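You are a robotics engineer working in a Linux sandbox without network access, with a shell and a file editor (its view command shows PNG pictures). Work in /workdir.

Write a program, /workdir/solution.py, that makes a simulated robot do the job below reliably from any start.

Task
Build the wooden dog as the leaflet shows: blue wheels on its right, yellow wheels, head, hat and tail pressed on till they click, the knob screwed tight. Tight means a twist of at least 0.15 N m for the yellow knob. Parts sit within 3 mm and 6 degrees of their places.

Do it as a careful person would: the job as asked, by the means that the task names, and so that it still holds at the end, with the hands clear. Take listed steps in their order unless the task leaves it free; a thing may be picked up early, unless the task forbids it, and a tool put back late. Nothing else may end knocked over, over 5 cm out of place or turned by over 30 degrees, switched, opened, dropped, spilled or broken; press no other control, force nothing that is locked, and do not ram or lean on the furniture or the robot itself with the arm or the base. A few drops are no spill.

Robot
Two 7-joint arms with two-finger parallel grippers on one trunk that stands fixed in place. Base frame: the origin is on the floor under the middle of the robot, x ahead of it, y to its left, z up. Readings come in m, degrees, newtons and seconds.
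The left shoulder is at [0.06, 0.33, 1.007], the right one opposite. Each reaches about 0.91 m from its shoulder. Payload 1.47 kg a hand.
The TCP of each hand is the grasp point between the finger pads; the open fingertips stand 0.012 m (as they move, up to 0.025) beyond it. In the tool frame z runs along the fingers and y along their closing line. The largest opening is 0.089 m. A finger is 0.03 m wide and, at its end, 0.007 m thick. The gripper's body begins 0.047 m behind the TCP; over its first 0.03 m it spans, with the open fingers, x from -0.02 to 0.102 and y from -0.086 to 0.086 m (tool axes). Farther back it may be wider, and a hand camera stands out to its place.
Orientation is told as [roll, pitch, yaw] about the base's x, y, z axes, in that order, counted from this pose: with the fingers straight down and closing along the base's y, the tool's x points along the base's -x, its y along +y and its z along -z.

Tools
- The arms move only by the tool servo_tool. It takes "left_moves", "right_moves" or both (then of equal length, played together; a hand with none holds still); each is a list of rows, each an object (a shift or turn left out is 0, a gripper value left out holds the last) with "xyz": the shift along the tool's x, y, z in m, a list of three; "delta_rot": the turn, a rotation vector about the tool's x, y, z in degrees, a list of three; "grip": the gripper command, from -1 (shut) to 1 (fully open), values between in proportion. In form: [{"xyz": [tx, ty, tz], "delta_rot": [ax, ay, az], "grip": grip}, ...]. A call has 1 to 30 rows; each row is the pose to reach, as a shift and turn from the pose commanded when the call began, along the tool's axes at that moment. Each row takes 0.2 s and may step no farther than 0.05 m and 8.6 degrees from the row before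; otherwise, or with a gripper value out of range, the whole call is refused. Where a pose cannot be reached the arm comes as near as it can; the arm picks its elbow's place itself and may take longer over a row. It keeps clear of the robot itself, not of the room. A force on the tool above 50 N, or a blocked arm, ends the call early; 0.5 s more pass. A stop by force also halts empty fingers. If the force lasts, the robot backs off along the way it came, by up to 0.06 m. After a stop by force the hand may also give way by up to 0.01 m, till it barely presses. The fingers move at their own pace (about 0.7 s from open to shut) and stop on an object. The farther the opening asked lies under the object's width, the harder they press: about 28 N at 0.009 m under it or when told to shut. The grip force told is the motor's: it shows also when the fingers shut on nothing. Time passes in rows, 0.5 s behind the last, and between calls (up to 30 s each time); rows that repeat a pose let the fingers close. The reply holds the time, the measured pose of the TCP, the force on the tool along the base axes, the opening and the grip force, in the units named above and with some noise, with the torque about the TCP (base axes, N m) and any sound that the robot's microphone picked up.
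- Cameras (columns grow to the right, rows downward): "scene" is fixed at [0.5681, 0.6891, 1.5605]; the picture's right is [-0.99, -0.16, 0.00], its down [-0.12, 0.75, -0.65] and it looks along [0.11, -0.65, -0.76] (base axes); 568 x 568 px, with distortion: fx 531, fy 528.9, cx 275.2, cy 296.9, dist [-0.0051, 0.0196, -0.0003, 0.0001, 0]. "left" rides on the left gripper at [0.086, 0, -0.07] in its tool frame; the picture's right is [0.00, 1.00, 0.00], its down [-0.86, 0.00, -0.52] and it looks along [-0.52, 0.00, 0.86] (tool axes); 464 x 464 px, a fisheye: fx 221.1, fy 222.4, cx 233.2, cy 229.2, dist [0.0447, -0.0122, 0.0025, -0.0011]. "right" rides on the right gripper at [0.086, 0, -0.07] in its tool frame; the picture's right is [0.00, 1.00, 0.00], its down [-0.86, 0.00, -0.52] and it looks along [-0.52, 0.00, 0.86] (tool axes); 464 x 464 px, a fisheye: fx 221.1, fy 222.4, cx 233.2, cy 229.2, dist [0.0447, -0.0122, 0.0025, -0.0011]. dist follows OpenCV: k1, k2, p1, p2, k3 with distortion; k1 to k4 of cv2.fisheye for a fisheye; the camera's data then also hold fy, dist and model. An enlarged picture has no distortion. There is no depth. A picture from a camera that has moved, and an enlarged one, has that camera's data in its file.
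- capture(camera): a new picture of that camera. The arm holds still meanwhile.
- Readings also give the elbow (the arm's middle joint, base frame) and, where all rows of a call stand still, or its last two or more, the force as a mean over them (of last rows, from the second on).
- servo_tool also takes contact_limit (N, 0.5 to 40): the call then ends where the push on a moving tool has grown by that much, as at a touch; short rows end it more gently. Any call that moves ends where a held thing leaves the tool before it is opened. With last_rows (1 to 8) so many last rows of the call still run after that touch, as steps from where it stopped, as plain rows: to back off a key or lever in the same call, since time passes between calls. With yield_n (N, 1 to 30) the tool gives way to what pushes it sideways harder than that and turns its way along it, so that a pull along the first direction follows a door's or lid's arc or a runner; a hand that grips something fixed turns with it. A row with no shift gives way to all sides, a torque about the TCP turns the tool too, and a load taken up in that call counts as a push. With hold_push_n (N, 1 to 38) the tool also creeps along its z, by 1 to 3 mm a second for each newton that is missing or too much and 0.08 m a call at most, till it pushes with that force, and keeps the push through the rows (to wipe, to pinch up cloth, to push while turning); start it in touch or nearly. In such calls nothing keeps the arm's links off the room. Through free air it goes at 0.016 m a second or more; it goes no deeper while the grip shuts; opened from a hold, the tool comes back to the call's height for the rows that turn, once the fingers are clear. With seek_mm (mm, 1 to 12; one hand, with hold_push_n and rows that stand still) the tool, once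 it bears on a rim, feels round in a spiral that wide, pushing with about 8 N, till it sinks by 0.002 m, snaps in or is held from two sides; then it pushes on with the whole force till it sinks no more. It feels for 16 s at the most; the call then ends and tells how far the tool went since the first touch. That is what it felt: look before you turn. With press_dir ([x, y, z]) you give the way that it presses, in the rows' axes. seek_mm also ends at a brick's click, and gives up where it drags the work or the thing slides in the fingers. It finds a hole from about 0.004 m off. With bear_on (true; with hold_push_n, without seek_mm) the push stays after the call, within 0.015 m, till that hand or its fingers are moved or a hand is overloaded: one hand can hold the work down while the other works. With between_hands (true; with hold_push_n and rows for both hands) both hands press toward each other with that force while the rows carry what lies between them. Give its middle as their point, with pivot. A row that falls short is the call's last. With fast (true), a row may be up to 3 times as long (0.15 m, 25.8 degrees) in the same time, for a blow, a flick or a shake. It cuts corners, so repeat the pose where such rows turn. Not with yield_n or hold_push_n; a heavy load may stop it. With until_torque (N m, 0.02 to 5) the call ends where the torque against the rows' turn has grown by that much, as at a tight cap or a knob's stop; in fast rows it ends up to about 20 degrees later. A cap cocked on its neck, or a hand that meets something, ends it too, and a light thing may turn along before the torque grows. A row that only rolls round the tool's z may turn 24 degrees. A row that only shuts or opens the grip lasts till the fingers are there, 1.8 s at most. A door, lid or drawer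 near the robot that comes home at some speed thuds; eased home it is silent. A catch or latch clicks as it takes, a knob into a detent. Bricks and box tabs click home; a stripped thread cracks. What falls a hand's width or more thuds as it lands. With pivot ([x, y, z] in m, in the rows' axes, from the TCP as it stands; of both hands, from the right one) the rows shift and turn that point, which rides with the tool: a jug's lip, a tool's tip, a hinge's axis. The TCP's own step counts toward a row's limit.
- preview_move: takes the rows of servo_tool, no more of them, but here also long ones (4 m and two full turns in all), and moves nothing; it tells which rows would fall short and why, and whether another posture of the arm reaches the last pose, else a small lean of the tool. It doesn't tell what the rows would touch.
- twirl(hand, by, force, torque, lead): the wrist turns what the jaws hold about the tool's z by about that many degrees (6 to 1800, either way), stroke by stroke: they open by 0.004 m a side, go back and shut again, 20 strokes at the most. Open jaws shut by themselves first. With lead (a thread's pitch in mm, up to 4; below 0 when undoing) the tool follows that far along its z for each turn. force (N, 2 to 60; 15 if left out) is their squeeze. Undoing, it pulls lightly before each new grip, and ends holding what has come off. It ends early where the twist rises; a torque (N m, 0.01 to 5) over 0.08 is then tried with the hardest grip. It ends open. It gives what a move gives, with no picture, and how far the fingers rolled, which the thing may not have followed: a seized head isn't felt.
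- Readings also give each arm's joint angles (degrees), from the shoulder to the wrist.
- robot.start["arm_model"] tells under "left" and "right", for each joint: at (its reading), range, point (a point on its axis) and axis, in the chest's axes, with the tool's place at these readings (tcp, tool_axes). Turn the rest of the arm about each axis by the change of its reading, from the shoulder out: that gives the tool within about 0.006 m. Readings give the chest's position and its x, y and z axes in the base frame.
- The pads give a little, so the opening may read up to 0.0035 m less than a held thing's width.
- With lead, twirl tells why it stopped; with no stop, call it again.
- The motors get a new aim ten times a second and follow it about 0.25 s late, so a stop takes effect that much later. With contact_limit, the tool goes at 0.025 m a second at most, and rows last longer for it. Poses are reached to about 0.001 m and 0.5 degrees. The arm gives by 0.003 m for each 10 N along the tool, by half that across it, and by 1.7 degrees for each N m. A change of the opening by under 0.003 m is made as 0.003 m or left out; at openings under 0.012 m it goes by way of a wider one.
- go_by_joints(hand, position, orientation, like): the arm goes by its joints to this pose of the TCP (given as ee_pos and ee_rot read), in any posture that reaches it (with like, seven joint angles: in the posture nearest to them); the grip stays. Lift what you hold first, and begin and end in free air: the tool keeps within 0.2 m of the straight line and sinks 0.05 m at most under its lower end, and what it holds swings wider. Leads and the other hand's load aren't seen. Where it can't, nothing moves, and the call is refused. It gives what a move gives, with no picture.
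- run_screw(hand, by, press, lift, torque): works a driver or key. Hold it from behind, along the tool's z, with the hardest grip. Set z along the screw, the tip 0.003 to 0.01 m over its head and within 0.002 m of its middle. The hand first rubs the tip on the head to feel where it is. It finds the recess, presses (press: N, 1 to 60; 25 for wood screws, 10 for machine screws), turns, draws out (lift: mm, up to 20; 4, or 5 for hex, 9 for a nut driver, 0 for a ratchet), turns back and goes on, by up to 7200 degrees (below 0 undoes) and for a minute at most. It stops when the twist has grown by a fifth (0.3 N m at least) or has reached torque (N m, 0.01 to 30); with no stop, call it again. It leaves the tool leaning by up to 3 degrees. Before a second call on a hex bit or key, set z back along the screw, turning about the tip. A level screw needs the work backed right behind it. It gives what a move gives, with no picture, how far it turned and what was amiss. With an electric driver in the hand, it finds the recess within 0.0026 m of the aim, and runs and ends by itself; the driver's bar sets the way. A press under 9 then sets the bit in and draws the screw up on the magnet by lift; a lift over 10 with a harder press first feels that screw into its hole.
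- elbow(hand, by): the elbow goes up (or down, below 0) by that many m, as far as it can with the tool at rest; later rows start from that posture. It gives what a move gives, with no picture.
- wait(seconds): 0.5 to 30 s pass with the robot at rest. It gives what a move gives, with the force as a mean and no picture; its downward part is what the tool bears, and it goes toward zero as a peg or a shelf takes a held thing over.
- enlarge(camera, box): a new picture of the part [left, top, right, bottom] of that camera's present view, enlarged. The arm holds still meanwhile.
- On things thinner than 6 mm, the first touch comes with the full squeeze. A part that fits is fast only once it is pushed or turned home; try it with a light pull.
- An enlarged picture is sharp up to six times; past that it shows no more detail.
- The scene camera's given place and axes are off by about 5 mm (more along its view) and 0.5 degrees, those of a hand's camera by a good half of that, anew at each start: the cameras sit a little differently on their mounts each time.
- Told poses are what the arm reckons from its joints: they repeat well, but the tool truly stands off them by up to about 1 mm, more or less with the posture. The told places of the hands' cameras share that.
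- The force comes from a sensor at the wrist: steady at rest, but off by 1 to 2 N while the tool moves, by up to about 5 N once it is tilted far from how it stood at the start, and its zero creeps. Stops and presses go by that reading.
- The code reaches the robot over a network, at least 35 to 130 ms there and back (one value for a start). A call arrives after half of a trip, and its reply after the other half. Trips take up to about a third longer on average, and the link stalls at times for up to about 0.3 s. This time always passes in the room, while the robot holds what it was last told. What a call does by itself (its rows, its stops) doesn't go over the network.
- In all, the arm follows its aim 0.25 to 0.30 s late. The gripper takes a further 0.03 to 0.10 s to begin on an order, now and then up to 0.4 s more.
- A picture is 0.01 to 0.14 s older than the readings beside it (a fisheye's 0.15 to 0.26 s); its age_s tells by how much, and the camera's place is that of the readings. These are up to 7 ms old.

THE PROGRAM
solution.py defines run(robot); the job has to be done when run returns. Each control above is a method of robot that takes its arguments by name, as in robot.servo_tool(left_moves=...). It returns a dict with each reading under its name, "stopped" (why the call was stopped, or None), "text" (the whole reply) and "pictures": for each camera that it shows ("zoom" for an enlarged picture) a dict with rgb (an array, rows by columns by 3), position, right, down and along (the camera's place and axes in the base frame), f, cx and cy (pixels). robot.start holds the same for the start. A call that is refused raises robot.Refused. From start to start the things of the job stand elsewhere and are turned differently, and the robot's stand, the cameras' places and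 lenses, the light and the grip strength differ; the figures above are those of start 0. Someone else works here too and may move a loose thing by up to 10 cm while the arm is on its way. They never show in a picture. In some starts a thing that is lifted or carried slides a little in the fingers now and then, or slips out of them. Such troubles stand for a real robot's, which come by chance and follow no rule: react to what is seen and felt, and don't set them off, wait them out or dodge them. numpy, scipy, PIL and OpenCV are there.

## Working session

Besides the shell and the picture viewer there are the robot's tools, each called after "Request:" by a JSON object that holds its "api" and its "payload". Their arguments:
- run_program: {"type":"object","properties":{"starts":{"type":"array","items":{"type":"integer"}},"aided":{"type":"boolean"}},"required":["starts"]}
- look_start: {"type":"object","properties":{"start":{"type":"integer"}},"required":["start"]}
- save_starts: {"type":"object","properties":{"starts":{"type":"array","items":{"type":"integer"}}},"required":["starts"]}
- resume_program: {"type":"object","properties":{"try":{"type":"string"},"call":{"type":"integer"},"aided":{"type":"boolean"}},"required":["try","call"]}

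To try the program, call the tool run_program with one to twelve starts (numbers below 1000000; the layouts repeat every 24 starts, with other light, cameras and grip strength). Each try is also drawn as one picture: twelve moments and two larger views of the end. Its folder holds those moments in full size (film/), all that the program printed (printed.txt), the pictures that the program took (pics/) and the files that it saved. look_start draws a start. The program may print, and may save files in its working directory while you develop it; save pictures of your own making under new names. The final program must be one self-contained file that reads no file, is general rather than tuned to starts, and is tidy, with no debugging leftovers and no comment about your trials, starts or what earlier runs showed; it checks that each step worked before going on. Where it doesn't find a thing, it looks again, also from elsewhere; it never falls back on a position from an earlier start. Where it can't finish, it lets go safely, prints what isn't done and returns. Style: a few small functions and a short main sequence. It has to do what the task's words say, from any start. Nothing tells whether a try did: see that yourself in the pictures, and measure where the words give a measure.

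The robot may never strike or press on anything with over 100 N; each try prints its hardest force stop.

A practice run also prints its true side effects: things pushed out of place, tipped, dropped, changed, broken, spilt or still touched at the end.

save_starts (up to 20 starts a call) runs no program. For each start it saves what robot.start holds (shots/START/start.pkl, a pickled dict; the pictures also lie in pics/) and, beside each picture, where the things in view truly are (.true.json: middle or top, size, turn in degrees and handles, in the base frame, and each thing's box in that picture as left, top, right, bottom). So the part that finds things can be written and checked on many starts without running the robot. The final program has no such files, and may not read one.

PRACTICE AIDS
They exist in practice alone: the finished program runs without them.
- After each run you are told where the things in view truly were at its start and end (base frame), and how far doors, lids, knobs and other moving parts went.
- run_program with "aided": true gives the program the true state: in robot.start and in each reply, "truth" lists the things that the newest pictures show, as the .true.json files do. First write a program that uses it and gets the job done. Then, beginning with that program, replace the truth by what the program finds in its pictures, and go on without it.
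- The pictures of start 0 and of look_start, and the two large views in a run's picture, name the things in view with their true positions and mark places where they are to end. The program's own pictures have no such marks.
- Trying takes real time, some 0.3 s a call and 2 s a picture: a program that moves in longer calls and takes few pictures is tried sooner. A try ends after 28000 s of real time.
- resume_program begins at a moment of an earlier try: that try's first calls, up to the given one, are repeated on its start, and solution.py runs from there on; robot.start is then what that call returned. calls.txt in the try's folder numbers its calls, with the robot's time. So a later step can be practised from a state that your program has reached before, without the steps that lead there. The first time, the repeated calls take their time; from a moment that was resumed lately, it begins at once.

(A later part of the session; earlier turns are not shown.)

Request:
{"api": "run_program", "payload": {"starts": [40,41,42,43,44,45,46,47,24,25,27,39]}}

```text
start 40: the program ran to its end; ended at 1392 s after 691 calls; force stops 0; side effects: none; picture: runs/021_start40/film.png
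truly, at the start (base frame, m): wooden dog body middle [0.687, -0.088, 0.751], turned -18.0 degrees; blue wheel with axle middle [0.74, 0.082, 0.747], turned -18.0 degrees; blue wheel with axle middle [0.538, -0.017, 0.742], turned -118.0 degrees; gold dog collar middle [0.707, 0.299, 0.715], turned -26.0 degrees; pair of dog ears middle [0.739, -0.272, 0.727], turned -65.0 degrees; green saddle middle [0.613, -0.397, 0.72], turned 24.0 degrees; little drum middle [0.61, -0.57, 0.718], turned 80.0 degrees; yellow wheel middle [0.658, 0.121, 0.717], turned -30.0 degrees; yellow wheel middle [0.642, 0.195, 0.717], turned -89.0 degrees; wooden dog head middle [0.602, -0.195, 0.728], turned 78.0 degrees; yellow knob middle [0.693, -0.497, 0.721], turned -158.0 degrees; wooden dog tail middle [0.769, 0.242, 0.719], turned 175.0 degrees; little blue hat middle [0.75, -0.39, 0.723], turned -90.0 degrees; tray of dog parts middle [0.69, -0.39, 0.712], turned -90.0 degrees; tray of wheels middle [0.702, 0.197, 0.712], turned -89.0 degrees
truly, at the end (base frame, m): wooden dog body middle [0.673, -0.097, 0.762], turned -60.0 degrees; blue wheel with axle middle [0.646, -0.045, 0.729], turned 120.0 degrees; blue wheel with axle middle [0.703, -0.148, 0.729], turned 120.0 degrees; gold dog collar middle [0.641, -0.04, 0.771], turned 4.0 degrees; pair of dog ears middle [0.641, -0.04, 0.806], turned -60.0 degrees; green saddle middle [0.677, -0.104, 0.761], turned -60.0 degrees; little drum middle [0.677, -0.105, 0.784], turned -176.0 degrees; yellow wheel middle [0.673, -0.166, 0.729], turned -60.0 degrees; yellow wheel middle [0.615, -0.062, 0.729], turned 120.0 degrees; wooden dog head middle [0.636, -0.031, 0.805], turned -60.0 degrees; yellow knob middle [0.677, -0.104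, 0.809], turned -87.0 degrees; wooden dog tail middle [0.71, -0.162, 0.79], turned 79.0 degrees; little blue hat middle [0.641, -0.04, 0.836], turned -60.0 degrees; tray of dog parts middle [0.69, -0.39, 0.712], turned -90.0 degrees; tray of wheels middle [0.702, 0.197, 0.712], turned -89.0 degrees; middle birch drawer middle [0.681, -0.478, 0.591], slid to 0.0 (shut 0.0, open 0.304)
truly, parts that move: top grey drawer slides from 0 (shut) to 296 (open) mm: 0 at the start, 0 to 0 on the way, 0 at the end; middle birch drawer slides from 0 (shut) to 304 (open) mm: 0 at the start, 0 to 0 on the way, 0 at the end; left birch drawer slides from 0 (shut) to 304 (open) mm: 0 at the start, 0 to 0 on the way, 0 at the end
Mishap: the ears is not where it was
Mishap: the left arm found no way: it found no way there; nothing moved

start 41: the program ran to its end; ended at 1611 s after 797 calls; force stops 0; side effects: none; picture: runs/021_start41/film.png
truly, at the start (base frame, m): wooden dog body middle [0.704, 0.034, 0.751], turned 120.0 degrees; blue wheel with axle middle [0.575, 0.066, 0.742], turned -57.0 degrees; blue wheel with axle middle [0.643, 0.366, 0.747], turned 85.0 degrees; gold dog collar middle [0.695, 0.501, 0.71], turned 93.0 degrees; pair of dog ears middle [0.642, -0.126, 0.725], turned 168.0 degrees; green saddle middle [0.513, -0.383, 0.718], turned -98.0 degrees; little drum middle [0.536, -0.062, 0.718], turned 94.0 degrees; yellow wheel middle [0.591, 0.222, 0.717], turned -103.0 degrees; yellow wheel middle [0.573, 0.323, 0.717], turned 89.0 degrees; wooden dog head middle [0.561, -0.201, 0.733], turned 82.0 degrees; yellow knob middle [0.669, -0.392, 0.721], turned 86.0 degrees; wooden dog tail middle [0.705, 0.375, 0.734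], turned -90.0 degrees; little blue hat middle [0.703, -0.288, 0.723], turned -93.0 degrees; tray of wheels middle [0.645, 0.29, 0.712], turned -90.0 degrees; tray of dog parts middle [0.643, -0.285, 0.712], turned -93.0 degrees
truly, at the end (base frame, m): wooden dog body middle [0.599, 0.017, 0.762], turned 122.0 degrees; blue wheel with axle middle [0.564, 0.067, 0.729], turned -57.0 degrees; blue wheel with axle middle [0.628, -0.035, 0.729], turned 122.0 degrees; gold dog collar middle [0.635, -0.038, 0.771], turned 51.0 degrees; pair of dog ears middle [0.635, -0.039, 0.806], turned -58.0 degrees; green saddle middle [0.595, 0.024, 0.761], turned -57.0 degrees; little drum middle [0.595, 0.024, 0.784], turned -177.0 degrees; yellow wheel middle [0.594, 0.085, 0.729], turned -58.0 degrees; yellow wheel middle [0.657, -0.017, 0.729], turned 122.0 degrees; wooden dog head middle [0.64, -0.047, 0.805], turned 122.0 degrees; yellow knob middle [0.595, 0.024, 0.809], turned 91.0 degrees; wooden dog tail middle [0.57, 0.074, 0.795], turned -118.0 degrees; little blue hat middle [0.634, -0.039, 0.836], turned -61.0 degrees; tray of wheels middle [0.645, 0.29, 0.712], turned -90.0 degrees; tray of dog parts middle [0.643, -0.285, 0.712], turned -93.0 degrees; glockenspiel mallet middle [0.762, -0.57, 0.713], turned -90.0 degrees
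truly, parts that move: top grey drawer slides from 0 (shut) to 296 (open) mm: 0 at the start, 0 to 0 on the way, 0 at the end; left birch drawer slides from 0 (shut) to 304 (open) mm: 0 at the start, 0 to 0 on the way, 0 at the end; middle birch drawer slides from 0 (shut) to 304 (open) mm: 0 at the start, 0 to 0 on the way, 0 at the end
Mishap: the right hand met something on its way down
Mishap: the right hand met something on its way down
Mishap: the tail has not stayed on
Mishap: the place is out of reach
Mishap: the tail is not where it was
Mishap: the tail is not where it was
Not done: putting the tail on, pressing the tail home

start 42: the program ran to its end; ended at 1310 s after 665 calls; force stops 0; side effects: none; picture: runs/021_start42/film.png
truly, at the start (base frame, m): wooden dog body middle [0.711, -0.102, 0.751], turned -109.0 degrees; blue wheel with axle middle [0.579, -0.057, 0.742], turned 46.0 degrees; blue wheel with axle middle [0.724, 0.19, 0.747], turned -93.0 degrees; gold dog collar middle [0.642, 0.328, 0.715], turned 64.0 degrees; pair of dog ears middle [0.54, -0.166, 0.723], turned 108.0 degrees; green saddle middle [0.596, -0.502, 0.72], turned 0.0 degrees; little drum middle [0.594, -0.609, 0.718], turned 5.0 degrees; yellow wheel middle [0.594, 0.134, 0.717], turned 159.0 degrees; yellow wheel middle [0.606, 0.246, 0.717], turned -26.0 degrees; wooden dog head middle [0.58, -0.338, 0.733], turned 15.0 degrees; yellow knob middle [0.673, -0.494, 0.721], turned -63.0 degrees; wooden dog tail middle [0.709, 0.287, 0.719], turned 175.0 degrees; little blue hat middle [0.701, -0.385, 0.723], turned -89.0 degrees; tray of wheels middle [0.66, 0.213, 0.712], turned -86.0 degrees; left birch drawer middle [0.631, -0.056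, 0.591], slid to 0.0 (shut 0.0, open 0.304)
truly, at the end (base frame, m): wooden dog body middle [0.63, -0.087, 0.762], turned -60.0 degrees; blue wheel with axle middle [0.662, -0.138, 0.729], turned -61.0 degrees; blue wheel with axle middle [0.602, -0.035, 0.729], turned 120.0 degrees; gold dog collar middle [0.598, -0.031, 0.771], turned -55.0 degrees; pair of dog ears middle [0.598, -0.03, 0.806], turned -61.0 degrees; green saddle middle [0.634, -0.095, 0.761], turned -60.0 degrees; little drum middle [0.634, -0.094, 0.784], turned 63.0 degrees; yellow wheel middle [0.631, -0.155, 0.729], turned 119.0 degrees; yellow wheel middle [0.572, -0.052, 0.729], turned -60.0 degrees; wooden dog head middle [0.592, -0.022, 0.805], turned -60.0 degrees; yellow knob middle [0.634, -0.094, 0.809], turned 26.0 degrees; wooden dog tail middle [0.667, -0.152, 0.79], turned 73.0 degrees; little blue hat middle [0.597, -0.03, 0.836], turned -58.0 degrees; tray of dog parts middle [0.641, -0.386, 0.712], turned -89.0 degrees; tray of wheels middle [0.66, 0.213, 0.712], turned -86.0 degrees; middle birch drawer middle [0.631, -0.478, 0.591], slid to 0.0 (shut 0.0, open 0.304)
truly, parts that move: left birch drawer slides from 0 (shut) to 304 (open) mm: 0 at the start, 0 to 0 on the way, 0 at the end; top grey drawer slides from 0 (shut) to 296 (open) mm: 0 at the start, 0 to 0 on the way, 0 at the end; middle birch drawer slides from 0 (shut) to 304 (open) mm: 0 at the start, 0 to 0 on the way, 0 at the end

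start 43: the program ran to its end; ended at 1734 s after 820 calls; force stops 0; side effects: none; picture: runs/021_start43/film.png
truly, at the start (base frame, m): wooden dog body middle [0.702, 0.014, 0.751], turned 84.0 degrees; blue wheel with axle middle [0.619, 0.027, 0.742], turned 28.0 degrees; blue wheel with axle middle [0.736, 0.375, 0.747], turned 19.0 degrees; gold dog collar middle [0.58, 0.37, 0.715], turned -152.0 degrees; pair of dog ears middle [0.563, -0.332, 0.725], turned 122.0 degrees; green saddle middle [0.587, -0.063, 0.715], turned 45.0 degrees; little drum middle [0.613, -0.407, 0.723], turned -27.0 degrees; yellow wheel middle [0.648, 0.221, 0.717], turned 106.0 degrees; yellow wheel middle [0.6, 0.295, 0.717], turned -19.0 degrees; wooden dog head middle [0.671, -0.193, 0.733], turned -67.0 degrees; yellow knob middle [0.769, -0.386, 0.721], turned -85.0 degrees; wooden dog tail middle [0.739, 0.435, 0.719], turned -8.0 degrees; little blue hat middle [0.75, -0.29, 0.723], turned -90.0 degrees; tray of dog parts middle [0.69, -0.29, 0.712], turned -90.0 degrees; tray of wheels middle [0.681, 0.304, 0.712], turned -90.0 degrees
truly, at the end (base frame, m): wooden dog body middle [0.673, 0.298, 0.767], turned 75.0 degrees; blue wheel with axle middle [0.687, 0.357, 0.734], turned 75.0 degrees; blue wheel with axle middle [0.655, 0.241, 0.734], turned 75.0 degrees; gold dog collar middle [0.656, 0.235, 0.776], turned -135.0 degrees; pair of dog ears middle [0.656, 0.235, 0.811], turned -105.0 degrees; green saddle middle [0.675, 0.307, 0.766], turned 75.0 degrees; little drum middle [0.675, 0.306, 0.789], turned -57.0 degrees; yellow wheel middle [0.689, 0.232, 0.734], turned 75.0 degrees; yellow wheel middle [0.721, 0.348, 0.734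], turned -104.0 degrees; wooden dog head middle [0.653, 0.225, 0.81], turned 75.0 degrees; yellow knob middle [0.675, 0.306, 0.814], turned -55.0 degrees; wooden dog tail middle [0.773, 0.434, 0.719], turned -96.0 degrees; little blue hat middle [0.656, 0.235, 0.841], turned -44.0 degrees; tray of wheels middle [0.683, 0.304, 0.712], turned -91.0 degrees; tray of dog parts middle [0.69, -0.29, 0.712], turned -90.0 degrees; glockenspiel mallet middle [0.812, -0.57, 0.713], turned -90.0 degrees
truly, parts that move: top grey drawer slides from 0 (shut) to 296 (open) mm: 0 at the start, 0 to 0 on the way, 0 at the end; middle birch drawer slides from 0 (shut) to 304 (open) mm: 0 at the start, 0 to 0 on the way, 0 at the end; left birch drawer slides from 0 (shut) to 304 (open) mm: 0 at the start, 0 to 0 on the way, 0 at the end
Mishap: the yellow wheel cannot be brought to its place
Mishap: the left arm was stopped: stopped in row 3 (left hand): the held thing left the tool; the commanded pose is now the measured one
Mishap: the grip on the tail missed
Mishap: there is no way to take the tail
Mishap: there is no way to take the tail
Not done: putting the tail on, pressing the tail home

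start 44: the program ran to its end; ended at 1410 s after 713 calls; force stops 0; side effects: none; picture: runs/021_start44/film.png
truly, at the start (base frame, m): wooden dog body middle [0.712, 0.025, 0.751], turned -103.0 degrees; blue wheel with axle middle [0.741, 0.225, 0.747], turned 88.0 degrees; blue wheel with axle middle [0.705, 0.34, 0.747], turned -90.0 degrees; gold dog collar middle [0.504, 0.088, 0.71], turned -118.0 degrees; pair of dog ears middle [0.592, 0.062, 0.723], turned -112.0 degrees; green saddle middle [0.503, -0.289, 0.718], turned -98.0 degrees; little drum middle [0.603, -0.355, 0.723], turned 82.0 degrees; yellow wheel middle [0.538, 0.305, 0.717], turned 7.0 degrees; yellow wheel middle [0.583, 0.394, 0.717], turned -139.0 degrees; wooden dog head middle [0.588, -0.13, 0.734], turned -21.0 degrees; yellow knob middle [0.719, -0.304, 0.721], turned 137.0 degrees; wooden dog tail middle [0.649, 0.518, 0.714], turned 50.0 degrees; little blue hat middle [0.7, -0.24, 0.723], turned -90.0 degrees; tray of dog parts middle [0.64, -0.24, 0.712], turned -90.0 degrees; middle birch drawer middle [0.631, -0.328, 0.591], slid to 0.0 (shut 0.0, open 0.304); glockenspiel mallet middle [0.762, -0.52, 0.713], turned -90.0 degrees
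truly, at the end (base frame, m): wooden dog body middle [0.604, 0.331, 0.767], turned -89.0 degrees; blue wheel with axle middle [0.606, 0.271, 0.734], turned -89.0 degrees; blue wheel with axle middle [0.605, 0.391, 0.734], turned 91.0 degrees; gold dog collar middle [0.603, 0.397, 0.776], turned -85.0 degrees; pair of dog ears middle [0.603, 0.397, 0.811], turned 92.0 degrees; green saddle middle [0.604, 0.323, 0.766], turned -89.0 degrees; little drum middle [0.603, 0.323, 0.789], turned -171.0 degrees; yellow wheel middle [0.571, 0.271, 0.734], turned 91.0 degrees; yellow wheel middle [0.57, 0.39, 0.734], turned 91.0 degrees; wooden dog head middle [0.603, 0.407, 0.81], turned -89.0 degrees; yellow knob middle [0.604, 0.323, 0.813], turned 166.0 degrees; wooden dog tail middle [0.605, 0.257, 0.795], turned -147.0 degrees; little blue hat middle [0.603, 0.397, 0.841], turned -28.0 degrees; tray of wheels middle [0.645, 0.34, 0.712], turned -90.0 degrees; tray of dog parts middle [0.64, -0.24, 0.712], turned -90.0 degrees; glockenspiel mallet middle [0.762, -0.52, 0.713], turned -90.0 degrees
truly, parts that move: middle birch drawer slides from 0 (shut) to 304 (open) mm: 0 at the start, 0 to 0 on the way, 0 at the end; left birch drawer slides from 0 (shut) to 304 (open) mm: 0 at the start, 0 to 0 on the way, 0 at the end; top grey drawer slides from 0 (shut) to 296 (open) mm: 0 at the start, 0 to 0 on the way, 0 at the end; middle grey drawer slides from 0 (shut) to 296 (open) mm: 0 at the start, 0 to 0 on the way, 0 at the end
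Mishap: the grip on the yellow wheel missed

start 45: the program ran to its end; ended at 1311 s after 655 calls; force stops 0; side effects: none; picture: runs/021_start45/film.png
truly, at the start (base frame, m): wooden dog body middle [0.718, 0.053, 0.751], turned 82.0 degrees; blue wheel with axle middle [0.62, 0.096, 0.742], turned 74.0 degrees; blue wheel with axle middle [0.712, 0.352, 0.747], turned 165.0 degrees; gold dog collar middle [0.665, 0.537, 0.71], turned 90.0 degrees; pair of dog ears middle [0.519, -0.015, 0.723], turned -97.0 degrees; green saddle middle [0.709, -0.202, 0.72], turned 160.0 degrees; little drum middle [0.686, -0.457, 0.718], turned -177.0 degrees; yellow wheel middle [0.553, 0.27, 0.717], turned -43.0 degrees; yellow wheel middle [0.575, 0.348, 0.717], turned 12.0 degrees; wooden dog head middle [0.594, -0.136, 0.733], turned -99.0 degrees; yellow knob middle [0.714, -0.355, 0.721], turned 62.0 degrees; wooden dog tail middle [0.668, 0.428, 0.719], turned -156.0 degrees; little blue hat middle [0.702, -0.269, 0.723], turned -86.0 degrees; tray of wheels middle [0.656, 0.334, 0.712], turned -90.0 degrees; left birch drawer middle [0.631, 0.094, 0.591], slid to 0.0 (shut 0.0, open 0.304); tray of dog parts middle [0.64, -0.24, 0.712], turned -90.0 degrees
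truly, at the end (base frame, m): wooden dog body middle [0.607, 0.049, 0.762], turned 120.0 degrees; blue wheel with axle middle [0.574, 0.099, 0.729], turned 120.0 degrees; blue wheel with axle middle [0.634, -0.004, 0.729], turned 119.0 degrees; gold dog collar middle [0.641, -0.008, 0.771], turned 47.0 degrees; pair of dog ears middle [0.641, -0.008, 0.806], turned -60.0 degrees; green saddle middle [0.603, 0.055, 0.761], turned -59.0 degrees; little drum middle [0.603, 0.055, 0.784], turned -132.0 degrees; yellow wheel middle [0.604, 0.117, 0.729], turned -60.0 degrees; yellow wheel middle [0.664, 0.014, 0.729], turned 122.0 degrees; wooden dog head middle [0.646, -0.017, 0.805], turned 120.0 degrees; yellow knob middle [0.603, 0.056, 0.808], turned 167.0 degrees; wooden dog tail middle [0.569, 0.112, 0.79], turned 48.0 degrees; little blue hat middle [0.641, -0.008, 0.836], turned -51.0 degrees; tray of wheels middle [0.656, 0.334, 0.712], turned -90.0 degrees; tray of dog parts middle [0.64, -0.24, 0.712], turned -90.0 degrees; glockenspiel mallet middle [0.762, -0.52, 0.713], turned -90.0 degrees
truly, parts that move: left birch drawer slides from 0 (shut) to 304 (open) mm: 0 at the start, 0 to 0 on the way, 0 at the end; top grey drawer slides from 0 (shut) to 296 (open) mm: 0 at the start, 0 to 0 on the way, 0 at the end; middle birch drawer slides from 0 (shut) to 304 (open) mm: 0 at the start, 0 to 0 on the way, 0 at the end; middle grey drawer slides from 0 (shut) to 296 (open) mm: 0 at the start, 0 to 0 on the way, 0 at the end

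start 46: the program ran to its end; ended at 1347 s after 693 calls; force stops 0; side effects: none; picture: runs/021_start46/film.png
truly, at the start (base frame, m): wooden dog body middle [0.705, -0.057, 0.751], turned 140.0 degrees; blue wheel with axle middle [0.725, 0.075, 0.747], turned 126.0 degrees; blue wheel with axle middle [0.587, 0.372, 0.742], turned 48.0 degrees; gold dog collar middle [0.558, 0.292, 0.715], turned 2.0 degrees; pair of dog ears middle [0.496, -0.491, 0.725], turned -62.0 degrees; green saddle middle [0.492, -0.342, 0.718], turned 83.0 degrees; little drum middle [0.577, -0.184, 0.718], turned 54.0 degrees; yellow wheel middle [0.553, 0.1, 0.717], turned -99.0 degrees; yellow wheel middle [0.562, 0.181, 0.717], turned 153.0 degrees; wooden dog head middle [0.577, -0.306, 0.738], turned -70.0 degrees; yellow knob middle [0.648, -0.522, 0.721], turned -12.0 degrees; wooden dog tail middle [0.696, 0.365, 0.714], turned 34.0 degrees; little blue hat middle [0.721, -0.457, 0.723], turned -62.0 degrees; tray of dog parts middle [0.64, -0.39, 0.712], turned -90.0 degrees; blue stacking ring middle [0.835, -0.27, 0.714], turned -90.0 degrees; blue cylinder block middle [0.858, -0.393, 0.724], turned -73.0 degrees
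truly, at the end (base frame, m): wooden dog body middle [0.636, -0.092, 0.762], turned -47.0 degrees; blue wheel with axle middle [0.678, -0.135, 0.729], turned -46.0 degrees; blue wheel with axle middle [0.596, -0.048, 0.729], turned -47.0 degrees; gold dog collar middle [0.591, -0.044, 0.771], turned 45.0 degrees; pair of dog ears middle [0.591, -0.044, 0.806], turned -47.0 degrees; green saddle middle [0.642, -0.098, 0.761], turned -47.0 degrees; little drum middle [0.642, -0.098, 0.784], turned 54.0 degrees; yellow wheel middle [0.653, -0.159, 0.729], turned 134.0 degrees; yellow wheel middle [0.57, -0.072, 0.729], turned -47.0 degrees; wooden dog head middle [0.584, -0.037, 0.805], turned -47.0 degrees; yellow knob middle [0.641, -0.098, 0.809], turned 75.0 degrees; wooden dog tail middle [0.696, 0.365, 0.714], turned 34.0 degrees; little blue hat middle [0.596, -0.042, 0.842], turned -22.0 degrees; tray of dog parts middle [0.639, -0.39, 0.712], turned -90.0 degrees; tray of wheels middle [0.645, 0.19, 0.712], turned -90.0 degrees; middle birch drawer middle [0.631, -0.478, 0.591], slid to 0.0 (shut 0.0, open 0.304)
truly, parts that move: top grey drawer slides from 0 (shut) to 296 (open) mm: 0 at the start, 0 to 0 on the way, 0 at the end; middle birch drawer slides from 0 (shut) to 304 (open) mm: 0 at the start, 0 to 0 on the way, 0 at the end; left birch drawer slides from 0 (shut) to 304 (open) mm: 0 at the start, 0 to 0 on the way, 0 at the end
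Mishap: the hat has not clicked
Mishap: the hat has not clicked
Mishap: the hat has not clicked
Mishap: the hat has not clicked
Not done: pressing the hat home, putting the tail on, pressing the tail home

start 47: the program ran to its end; ended at 1873 s after 874 calls; force stops 0; side effects: pup tail on the floor; picture: runs/021_start47/film.png
truly, at the start (base frame, m): wooden dog body middle [0.719, 0.107, 0.751], turned -104.0 degrees; blue wheel with axle middle [0.558, 0.158, 0.742], turned 75.0 degrees; blue wheel with axle middle [0.697, 0.375, 0.747], turned -7.0 degrees; gold dog collar middle [0.638, 0.495, 0.715], turned -103.0 degrees; pair of dog ears middle [0.528, -0.133, 0.727], turned -178.0 degrees; green saddle middle [0.632, -0.422, 0.715], turned 57.0 degrees; little drum middle [0.566, 0.039, 0.718], turned -11.0 degrees; yellow wheel middle [0.585, 0.3, 0.717], turned -90.0 degrees; yellow wheel middle [0.551, 0.373, 0.717], turned 93.0 degrees; wooden dog head middle [0.617, -0.071, 0.733], turned 154.0 degrees; yellow knob middle [0.724, -0.232, 0.721], turned 111.0 degrees; wooden dog tail middle [0.698, 0.447, 0.719], turned 49.0 degrees; little blue hat middle [0.693, -0.174, 0.723], turned 166.0 degrees; tray of dog parts middle [0.64, -0.19, 0.712], turned -90.0 degrees
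truly, at the end (base frame, m): wooden dog body middle [0.669, 0.097, 0.762], turned -91.0 degrees; blue wheel with axle middle [0.67, 0.037, 0.729], turned -90.0 degrees; blue wheel with axle middle [0.672, 0.156, 0.729], turned -91.0 degrees; gold dog collar middle [0.671, 0.163, 0.771], turned -179.0 degrees; pair of dog ears middle [0.671, 0.162, 0.806], turned 88.0 degrees; green saddle middle [0.668, 0.088, 0.761], turned 89.0 degrees; little drum middle [0.668, 0.089, 0.784], turned 3.0 degrees; yellow wheel middle [0.635, 0.037, 0.729], turned 90.0 degrees; yellow wheel middle [0.637, 0.157, 0.729], turned -91.0 degrees; wooden dog head middle [0.671, 0.173, 0.805], turned -91.0 degrees; yellow knob middle [0.669, 0.089, 0.809], turned 102.0 degrees; wooden dog tail middle [0.236, 0.038, 0.009], turned -111.0 degrees; little blue hat middle [0.671, 0.163, 0.836], turned -166.0 degrees; tray of wheels middle [0.645, 0.39, 0.712], turned -90.0 degrees; glockenspiel mallet middle [0.762, -0.47, 0.713], turned -90.0 degrees; tray of dog parts middle [0.64, -0.19, 0.712], turned -90.0 degrees
truly, parts that move: left birch drawer slides from 0 (shut) to 304 (open) mm: 0 at the start, 0 to 0 on the way, 0 at the end; top grey drawer slides from 0 (shut) to 296 (open) mm: 0 at the start, 0 to 0 on the way, 0 at the end; middle birch drawer slides from 0 (shut) to 304 (open) mm: 0 at the start, 0 to 0 on the way, 0 at the end
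Mishap: the left arm was stopped: stopped in row 5 (left hand): the held thing left the tool; the commanded pose is now the measured one
Mishap: the left arm fell short
Mishap: the left arm found no way: it found no way there; nothing moved
Mishap: the left arm was stopped: stopped in row 9 (left hand): the held thing left the tool; the commanded pose is now the measured one
Mishap: the place is out of reach
Not done: putting the tail on, pressing the tail home

start 24: the program ran to its end; ended at 997 s after 530 calls; force stops 0; side effects: none; picture: runs/021_start24/film.png
truly, at the start (base frame, m): wooden dog body middle [0.699, -0.006, 0.751], turned -6.0 degrees; blue wheel with axle middle [0.673, 0.153, 0.747], turned 115.0 degrees; blue wheel with axle middle [0.716, 0.307, 0.747], turned 121.0 degrees; gold dog collar middle [0.641, 0.399, 0.715], turned 51.0 degrees; pair of dog ears middle [0.685, -0.219, 0.727], turned 54.0 degrees; green saddle middle [0.567, -0.111, 0.718], turned 179.0 degrees; little drum middle [0.615, -0.467, 0.718], turned -91.0 degrees; yellow wheel middle [0.545, 0.204, 0.717], turned 44.0 degrees; yellow wheel middle [0.588, 0.312, 0.717], turned 16.0 degrees; wooden dog head middle [0.588, -0.248, 0.733], turned 17.0 degrees; yellow knob middle [0.69, -0.373, 0.721], turned 164.0 degrees; wooden dog tail middle [0.707, 0.404, 0.719], turned -6.0 degrees; little blue hat middle [0.726, -0.329, 0.723], turned 92.0 degrees; tray of wheels middle [0.645, 0.276, 0.712], turned -96.0 degrees; tray of dog parts middle [0.644, -0.279, 0.712], turned -89.0 degrees
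truly, at the end (base frame, m): wooden dog body middle [0.621, 0.0, 0.762], turned -45.0 degrees; blue wheel with axle middle [0.665, -0.041, 0.729], turned -45.0 degrees; blue wheel with axle middle [0.579, 0.043, 0.729], turned -45.0 degrees; gold dog collar middle [0.641, 0.399, 0.715], turned 51.0 degrees; pair of dog ears middle [0.685, -0.219, 0.727], turned 54.0 degrees; green saddle middle [0.592, -0.089, 0.715], turned -67.0 degrees; little drum middle [0.615, -0.467, 0.718], turned -91.0 degrees; yellow wheel middle [0.555, 0.019, 0.729], turned 136.0 degrees; yellow wheel middle [0.64, -0.065, 0.729], turned 135.0 degrees; wooden dog head middle [0.588, -0.248, 0.733], turned 17.0 degrees; yellow knob middle [0.69, -0.373, 0.721], turned 164.0 degrees; wooden dog tail middle [0.707, 0.406, 0.719], turned 60.0 degrees; little blue hat middle [0.726, -0.329, 0.723], turned 92.0 degrees; tray of dog parts middle [0.644, -0.279, 0.712], turned -89.0 degrees; tray of wheels middle [0.645, 0.276, 0.712], turned -96.0 degrees; glockenspiel mallet middle [0.762, -0.57, 0.713], turned -90.0 degrees
truly, parts that move: top grey drawer slides from 0 (shut) to 296 (open) mm: 0 at the start, 0 to 0 on the way, 0 at the end; left birch drawer slides from 0 (shut) to 304 (open) mm: 0 at the start, 0 to 0 on the way, 0 at the end; middle birch drawer slides from 0 (shut) to 304 (open) mm: 0 at the start, 0 to 0 on the way, 0 at the end
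Mishap: the left arm was stopped: stopped in row 5 (left hand): the held thing left the tool; the commanded pose is now the measured one
Mishap: the body met something on its way down
Mishap: the right arm was stopped: stopped in row 5 (right hand): the held thing left the tool; the commanded pose is now the measured one
Mishap: the grip on the saddle missed
Mishap: there is no way to take the saddle
Mishap: there is no way to take the saddle
Not done: putting the saddle on, putting the drum on, putting the knob on, screwing the knob tight, putting the collar on, putting the head on, pressing the head home, putting the ears on, putting the hat on, pressing the hat home, putting the tail on, pressing the tail home

start 25: the program ran to its end; ended at 386 s after 211 calls; force stops 0; side effects: none; picture: runs/021_start25/film.png
truly, at the start (base frame, m): wooden dog body middle [0.65, -0.069, 0.751], turned -54.0 degrees; blue wheel with axle middle [0.617, 0.096, 0.747], turned -96.0 degrees; blue wheel with axle middle [0.705, 0.19, 0.747], turned -90.0 degrees; gold dog collar middle [0.487, 0.125, 0.71], turned 107.0 degrees; pair of dog ears middle [0.523, -0.061, 0.723], turned -77.0 degrees; green saddle middle [0.585, -0.458, 0.72], turned 110.0 degrees; little drum middle [0.562, -0.586, 0.718], turned -137.0 degrees; yellow wheel middle [0.549, 0.122, 0.717], turned -177.0 degrees; yellow wheel middle [0.549, 0.215, 0.717], turned 91.0 degrees; wooden dog head middle [0.552, -0.333, 0.733], turned -111.0 degrees; yellow knob middle [0.658, -0.49, 0.721], turned -121.0 degrees; wooden dog tail middle [0.708, 0.324, 0.719], turned -178.0 degrees; little blue hat middle [0.717, -0.426, 0.723], turned -117.0 degrees; tray of dog parts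 middle [0.632, -0.373, 0.712], turned -91.0 degrees; tray of wheels middle [0.645, 0.19, 0.712], turned -90.0 degrees; middle birch drawer middle [0.631, -0.478, 0.591], slid to 0.0 (shut 0.0, open 0.304)
truly, at the end (base frame, m): wooden dog body middle [0.599, 0.463, 0.74], turned 67.0 degrees; blue wheel with axle middle [0.651, 0.5, 0.747], turned -91.0 degrees; blue wheel with axle middle [0.659, 0.131, 0.747], turned -33.0 degrees; gold dog collar middle [0.487, 0.125, 0.71], turned 107.0 degrees; pair of dog ears middle [0.523, -0.061, 0.723], turned -77.0 degrees; green saddle middle [0.585, -0.458, 0.72], turned 110.0 degrees; little drum middle [0.562, -0.586, 0.718], turned -137.0 degrees; yellow wheel middle [0.549, 0.122, 0.717], turned -177.0 degrees; yellow wheel middle [0.549, 0.215, 0.717], turned 91.0 degrees; wooden dog head middle [0.552, -0.333, 0.733], turned -111.0 degrees; yellow knob middle [0.658, -0.49, 0.721], turned -121.0 degrees; wooden dog tail middle [0.708, 0.325, 0.719], turned 130.0 degrees; little blue hat middle [0.717, -0.426, 0.723], turned -117.0 degrees; tray of wheels middle [0.645, 0.19, 0.712], turned -90.0 degrees; wooden dog leaflet middle [0.951, 0.077, 0.838], turned -84.0 degrees; left birch drawer middle [0.631, -0.056, 0.591], slid to 0.0 (shut 0.0, open 0.304)
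truly, parts that move: middle birch drawer slides from 0 (shut) to 304 (open) mm: 0 at the start, 0 to 0 on the way, 0 at the end; top grey drawer slides from 0 (shut) to 296 (open) mm: 0 at the start, 0 to 0 on the way, 0 at the end; left birch drawer slides from 0 (shut) to 304 (open) mm: 0 at the start, 0 to 0 on the way, 0 at the end
Mishap: the body does not go onto the axles
shop, step):
           ~~~~~~~^^^^^^^^^^^^
  File "solution.py", line 1373, in attempt
    return _attempt(shop, logged)
  File "solution.py", line 1303, in attempt
    step(shop)
    ~~~~^^^^^^
  File "solution.py", line 1371, in logged
    try: step(shop)
         ~~~~^^^^^^
  File "solution.py", line 1129, in mount_blue_wheels
    wheels = stand_wheels(shop, wheels, wheel_site(shop, wheels))
  File "solution.py", line 1108, in stand_wheels
    shop.set_down(*shop.fetch(wheels[i], wheels[i].alike(site @ seats[i])))
                              ~~~~~~^^^
IndexError: list index out of range

start 27: the program ran to its end; ended at 1374 s after 708 calls; force stops 0; side effects: none; picture: runs/021_start27/film.png
truly, at the start (base frame, m): wooden dog body middle [0.668, -0.007, 0.751], turned -140.0 degrees; blue wheel with axle middle [0.631, 0.128, 0.747], turned -53.0 degrees; blue wheel with axle middle [0.481, 0.456, 0.742], turned -164.0 degrees; gold dog collar middle [0.463, 0.02, 0.71], turned -140.0 degrees; pair of dog ears middle [0.523, -0.106, 0.723], turned -96.0 degrees; green saddle middle [0.442, -0.329, 0.718], turned -96.0 degrees; little drum middle [0.59, -0.434, 0.723], turned -114.0 degrees; yellow wheel middle [0.535, 0.15, 0.717], turned -90.0 degrees; yellow wheel middle [0.513, 0.258, 0.717], turned -102.0 degrees; wooden dog head middle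 [0.527, -0.256, 0.738], turned -70.0 degrees; yellow knob middle [0.65, -0.415, 0.721], turned -90.0 degrees; wooden dog tail middle [0.655, 0.325, 0.734], turned -90.0 degrees; little blue hat middle [0.648, -0.325, 0.723], turned 127.0 degrees; tray of dog parts middle [0.59, -0.34, 0.712], turned -90.0 degrees; tray of wheels middle [0.595, 0.24, 0.712], turned -90.0 degrees
truly, at the end (base frame, m): wooden dog body middle [0.62, -0.051, 0.762], turned 105.0 degrees; blue wheel with axle middle [0.632, -0.109, 0.729], turned -75.0 degrees; blue wheel with axle middle [0.602, 0.006, 0.729], turned 105.0 degrees; gold dog collar middle [0.638, -0.114, 0.771], turned -170.0 degrees; pair of dog ears middle [0.638, -0.114, 0.806], turned -75.0 degrees; green saddle middle [0.618, -0.043, 0.761], turned -74.0 degrees; little drum middle [0.619, -0.043, 0.784], turned -70.0 degrees; yellow wheel middle [0.636, 0.015, 0.729], turned -75.0 degrees; yellow wheel middle [0.666, -0.1, 0.729], turned -74.0 degrees; wooden dog head middle [0.64, -0.124, 0.805], turned 105.0 degrees; yellow knob middle [0.618, -0.043, 0.809], turned -61.0 degrees; wooden dog tail middle [0.601, 0.021, 0.791], turned -76.0 degrees; little blue hat middle [0.638, -0.114, 0.836], turned 142.0 degrees; tray of dog parts middle [0.59, -0.34, 0.712], turned -90.0 degrees; tray of wheels middle [0.595, 0.24, 0.712], turned -90.0 degrees; green hexagon block middle [0.808, -0.449, 0.724], turned -39.0 degrees
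truly, parts that move: top grey drawer slides from 0 (shut) to 296 (open) mm: 0 at the start, 0 to 0 on the way, 0 at the end; left birch drawer slides from 0 (shut) to 304 (open) mm: 0 at the start, 0 to 0 on the way, 0 at the end; middle birch drawer slides from 0 (shut) to 304 (open) mm: 0 at the start, 0 to 0 on the way, 0 at the end
Mishap: the grip on the body missed

start 39: the program ran to its end; ended at 1435 s after 730 calls; force stops 0; side effects: none; picture: runs/021_start39/film.png
truly, at the start (base frame, m): wooden dog body middle [0.667, 0.077, 0.751], turned -180.0 degrees; blue wheel with axle middle [0.546, 0.163, 0.742], turned -28.0 degrees; blue wheel with axle middle [0.539, 0.443, 0.747], turned 14.0 degrees; gold dog collar middle [0.491, 0.372, 0.71], turned -115.0 degrees; pair of dog ears middle [0.605, -0.005, 0.723], turned -120.0 degrees; green saddle middle [0.581, -0.259, 0.72], turned -98.0 degrees; little drum middle [0.632, -0.343, 0.723], turned 127.0 degrees; yellow wheel middle [0.62, 0.273, 0.717], turned 168.0 degrees; yellow wheel middle [0.585, 0.34, 0.717], turned -90.0 degrees; wooden dog head middle [0.601, -0.179, 0.733], turned 63.0 degrees; yellow knob middle [0.698, -0.37, 0.721], turned 40.0 degrees; wooden dog tail middle [0.711, 0.457, 0.719], turned 86.0 degrees; little blue hat middle [0.713, -0.268, 0.723], turned 21.0 degrees; tray of dog parts middle [0.641, -0.245, 0.712], turned -90.0 degrees; tray of wheels middle [0.645, 0.34, 0.712], turned -90.0 degrees; blue cylinder block middle [0.858, -0.243, 0.724], turned -73.0 degrees
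truly, at the end (base frame, m): wooden dog body middle [0.606, 0.336, 0.767], turned 91.0 degrees; blue wheel with axle middle [0.603, 0.396, 0.734], turned 91.0 degrees; blue wheel with axle middle [0.604, 0.275, 0.734], turned -88.0 degrees; gold dog collar middle [0.607, 0.27, 0.776], turned 51.0 degrees; pair of dog ears middle [0.607, 0.269, 0.811], turned -90.0 degrees; green saddle middle [0.606, 0.343, 0.766], turned 91.0 degrees; little drum middle [0.606, 0.344, 0.789], turned 172.0 degrees; yellow wheel middle [0.638, 0.396, 0.734], turned -89.0 degrees; yellow wheel middle [0.639, 0.276, 0.734], turned -89.0 degrees; wooden dog head middle [0.607, 0.26, 0.81], turned 91.0 degrees; yellow knob middle [0.606, 0.344, 0.814], turned 146.0 degrees; wooden dog tail middle [0.605, 0.41, 0.796], turned 138.0 degrees; little blue hat middle [0.607, 0.27, 0.841], turned 76.0 degrees; tray of wheels middle [0.645, 0.34, 0.712], turned -90.0 degrees; tray of dog parts middle [0.641, -0.245, 0.712], turned -90.0 degrees; glockenspiel mallet middle [0.762, -0.52, 0.713], turned -90.0 degrees
truly, parts that move: left birch drawer slides from 0 (shut) to 304 (open) mm: 0 at the start, 0 to 0 on the way, 0 at the end; top grey drawer slides from 0 (shut) to 296 (open) mm: 0 at the start, 0 to 0 on the way, 0 at the end; middle birch drawer slides from 0 (shut) to 304 (open) mm: 0 at the start, 0 to 0 on the way, 0 at the end; middle grey drawer slides from 0 (shut) to 296 (open) mm: 0 at the start, 0 to 0 on the way, 0 at the end
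Mishap: the right arm found no way: it found no way there; nothing moved
```

```bash
cd /workdir && for s in 40 41 42 43 44 45 46 47 24 25 27 39; do echo "== $s"; grep -E "^STEP|MISHAP|Trace" runs/021_start$s/log.txt | awk '/^STEP/{st=$2; next} {print "  step " st ": " $0}' | cut -c1-150; grep SEATED runs/021_start$s/log.txt | grep -E "knob|hat|tail|head" | cut -c1-120; done
```

```text
== 40
  step 14: MISHAP the ears is not where it was
  step 17: MISHAP the left arm found no way: it found no way there; nothing moved
    SEATED knob True [ 0.18 -0.05  7.64 -0.5   0.08 -1.13]
    SEATED knob True [ 0.25 -0.3   0.5  -0.1  -0.2  -0.42]
    SEATED head True [ 0.14  0.21  0.28  0.44 -0.07  0.17]
    SEATED hat True [-0.55  0.16  1.64  0.28  1.85  0.13]
    SEATED tail True [ 0.17 -0.05  0.99  0.06  0.25 -0.29]
== 41
  step 8: MISHAP the right hand met something on its way down
  step 12: MISHAP the right hand met something on its way down
  step 17: MISHAP the tail has not stayed on
  step 17: MISHAP the place is out of reach
  step 17: MISHAP the tail is not where it was
  step 17: MISHAP the tail is not where it was
    SEATED knob True [-0.47  0.28  8.47  0.41  0.07  0.45]
    SEATED knob True [-0.21 -0.02  0.85  0.05 -0.36  0.47]
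    SEATED head True [-0.17  0.5   1.63  0.61  0.51  0.09]
    SEATED hat True [-0.18 -0.09  0.79 -0.5   0.8   0.73]
    SEATED tail False [ 0.  0.  2. -0.  0.  0.]
    SEATED tail False [-0.  0.  2.  0. -0. -0.]
    SEATED tail False [ 0.  0.  2. -0. -0.  0.]
== 42
    SEATED knob True [ 0.03 -0.02  7.53  0.   -0.23  1.31]
    SEATED knob True [-0.04 -0.11  0.44 -0.36 -0.54 -0.53]
    SEATED head True [-0.01 -0.21  1.68  0.34 -0.64  0.31]
    SEATED hat True [-0.24 -0.    1.47  0.05  1.11  1.02]
    SEATED tail True [-0.22 -0.21  1.35  0.24 -0.29 -0.55]
== 43
  step 2: MISHAP the yellow wheel cannot be brought to its place
  step 17: MISHAP the left arm was stopped: stopped in row 3 (left hand): the held thing left the tool; the commanded pose is now the measured one
  step 17: MISHAP the grip on the tail missed
  step 17: MISHAP there is no way to take the tail
  step 17: MISHAP there is no way to take the tail
    SEATED knob True [-1.08  0.02  6.96 -0.09 -0.58  0.3 ]
    SEATED knob True [ 0.39 -0.05  0.54  0.25  0.15  0.3 ]
    SEATED head True [-0.76  0.27  1.15 -0.09  0.47  0.14]
    SEATED hat True [-0.55 -0.38  2.43  0.22 -0.27  0.04]
== 44
  step 4: MISHAP the grip on the yellow wheel missed
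    SEATED knob True [-0.24 -0.87  7.15  0.03 -0.02  0.23]
    SEATED knob True [ 0.21 -0.25  0.83  0.07  0.18 -1.39]
    SEATED head True [-0.19  0.16  1.34  0.44  0.03 -0.13]
    SEATED hat True [-0.07 -0.86  3.07  0.39  0.06  0.06]
    SEATED tail True [-0.16 -0.14  0.37  0.02 -0.17  0.04]
== 45
    SEATED knob True [-0.22 -0.03  7.43 -0.11 -0.41  0.81]
    SEATED knob True [-0.15  0.14  0.52  0.13  0.49 -0.53]
    SEATED head True [-0.78  0.42  2.1   0.32  0.48 -0.21]
    SEATED hat True [-0.47  0.24  1.42 -0.21  1.74 -0.11]
    SEATED tail True [-0.14 -0.22  0.1  -0.15 -0.27  0.02]
== 46
  step 16: MISHAP the hat has not clicked
  step 16: MISHAP the hat has not clicked
  step 16: MISHAP the hat has not clicked
  step 16: MISHAP the hat has not clicked
    SEATED knob True [-0.21  0.65  8.3   0.35 -0.2   0.17]
    SEATED knob True [ 0.04  0.34  0.94 -0.22 -0.13  0.11]
    SEATED head True [ 0.33  0.43  1.34 -0.33 -0.17  0.3 ]
    SEATED hat False [-0.  0.  2. -0.  0.  0.]
    SEATED hat True [ 1.75 -0.41  2.83  1.06  3.24  0.03]
== 47
  step 1: MISHAP the left arm was stopped: stopped in row 5 (left hand): the held thing left the tool; the commanded pose is now the measured one
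  step 17: MISHAP the left arm fell short
  step 17: MISHAP the left arm found no way: it found no way there; nothing moved
  step 17: MISHAP the left arm was stopped: stopped in row 9 (left hand): the held thing left the tool; the commanded pose is now the measured one
  step 17: MISHAP the place is out of reach
    SEATED knob True [ 0.44 -0.23  6.16 -0.08  0.07 -0.26]
    SEATED knob True [ 0.33 -0.35  0.33  0.13  0.01  1.22]
    SEATED head True [-0.08 -0.48  1.85  0.01  0.23  0.23]
    SEATED hat True [-0.43  0.14  1.95 -0.24  2.49  0.34]
== 24
  step 1: MISHAP the left arm was stopped: stopped in row 5 (left hand): the held thing left the tool; the commanded pose is now the measured one
  step 1: MISHAP the body met something on its way down
  step 7: MISHAP the right arm was stopped: stopped in row 5 (right hand): the held thing left the tool; the commanded pose is now the measured one
  step 7: MISHAP the grip on the saddle missed
  step 7: MISHAP there is no way to take the saddle
  step 7: MISHAP there is no way to take the saddle
== 25
  step 1: MISHAP the body does not go onto the axles
  step 1: Traceback (most recent call last):
  step 1:     try: resumed(restore(Traced(robot))) if RESUME else _run(Traced(robot))
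== 27
  step 1: MISHAP the grip on the body missed
    SEATED knob True [-0.16  0.03  7.83 -0.02 -0.03 -1.15]
    SEATED knob True [-0.04  0.09  0.46  0.23  1.   -0.17]
    SEATED head True [ 0.15  0.2   1.63  0.55 -0.3   0.13]
    SEATED hat True [-0.12 -0.25  1.01  0.72  0.99  0.03]
    SEATED tail True [-0.11  0.15  0.27  0.04 -0.36 -0.27]
== 39
  step 15: MISHAP the right arm found no way: it found no way there; nothing moved
    SEATED knob True [-0.6   0.68  7.1  -0.05 -0.01 -0.08]
    SEATED knob True [-0.18  0.    0.46 -0.06 -0.03  0.23]
    SEATED head True [-0.29  0.34  1.47  0.01  0.63 -0.36]
    SEATED hat True [-0.12  0.16  0.91  0.22  0.67 -0.17]
    SEATED tail True [-0.42 -0.37  1.99  0.17 -0.32 -0.04]
```

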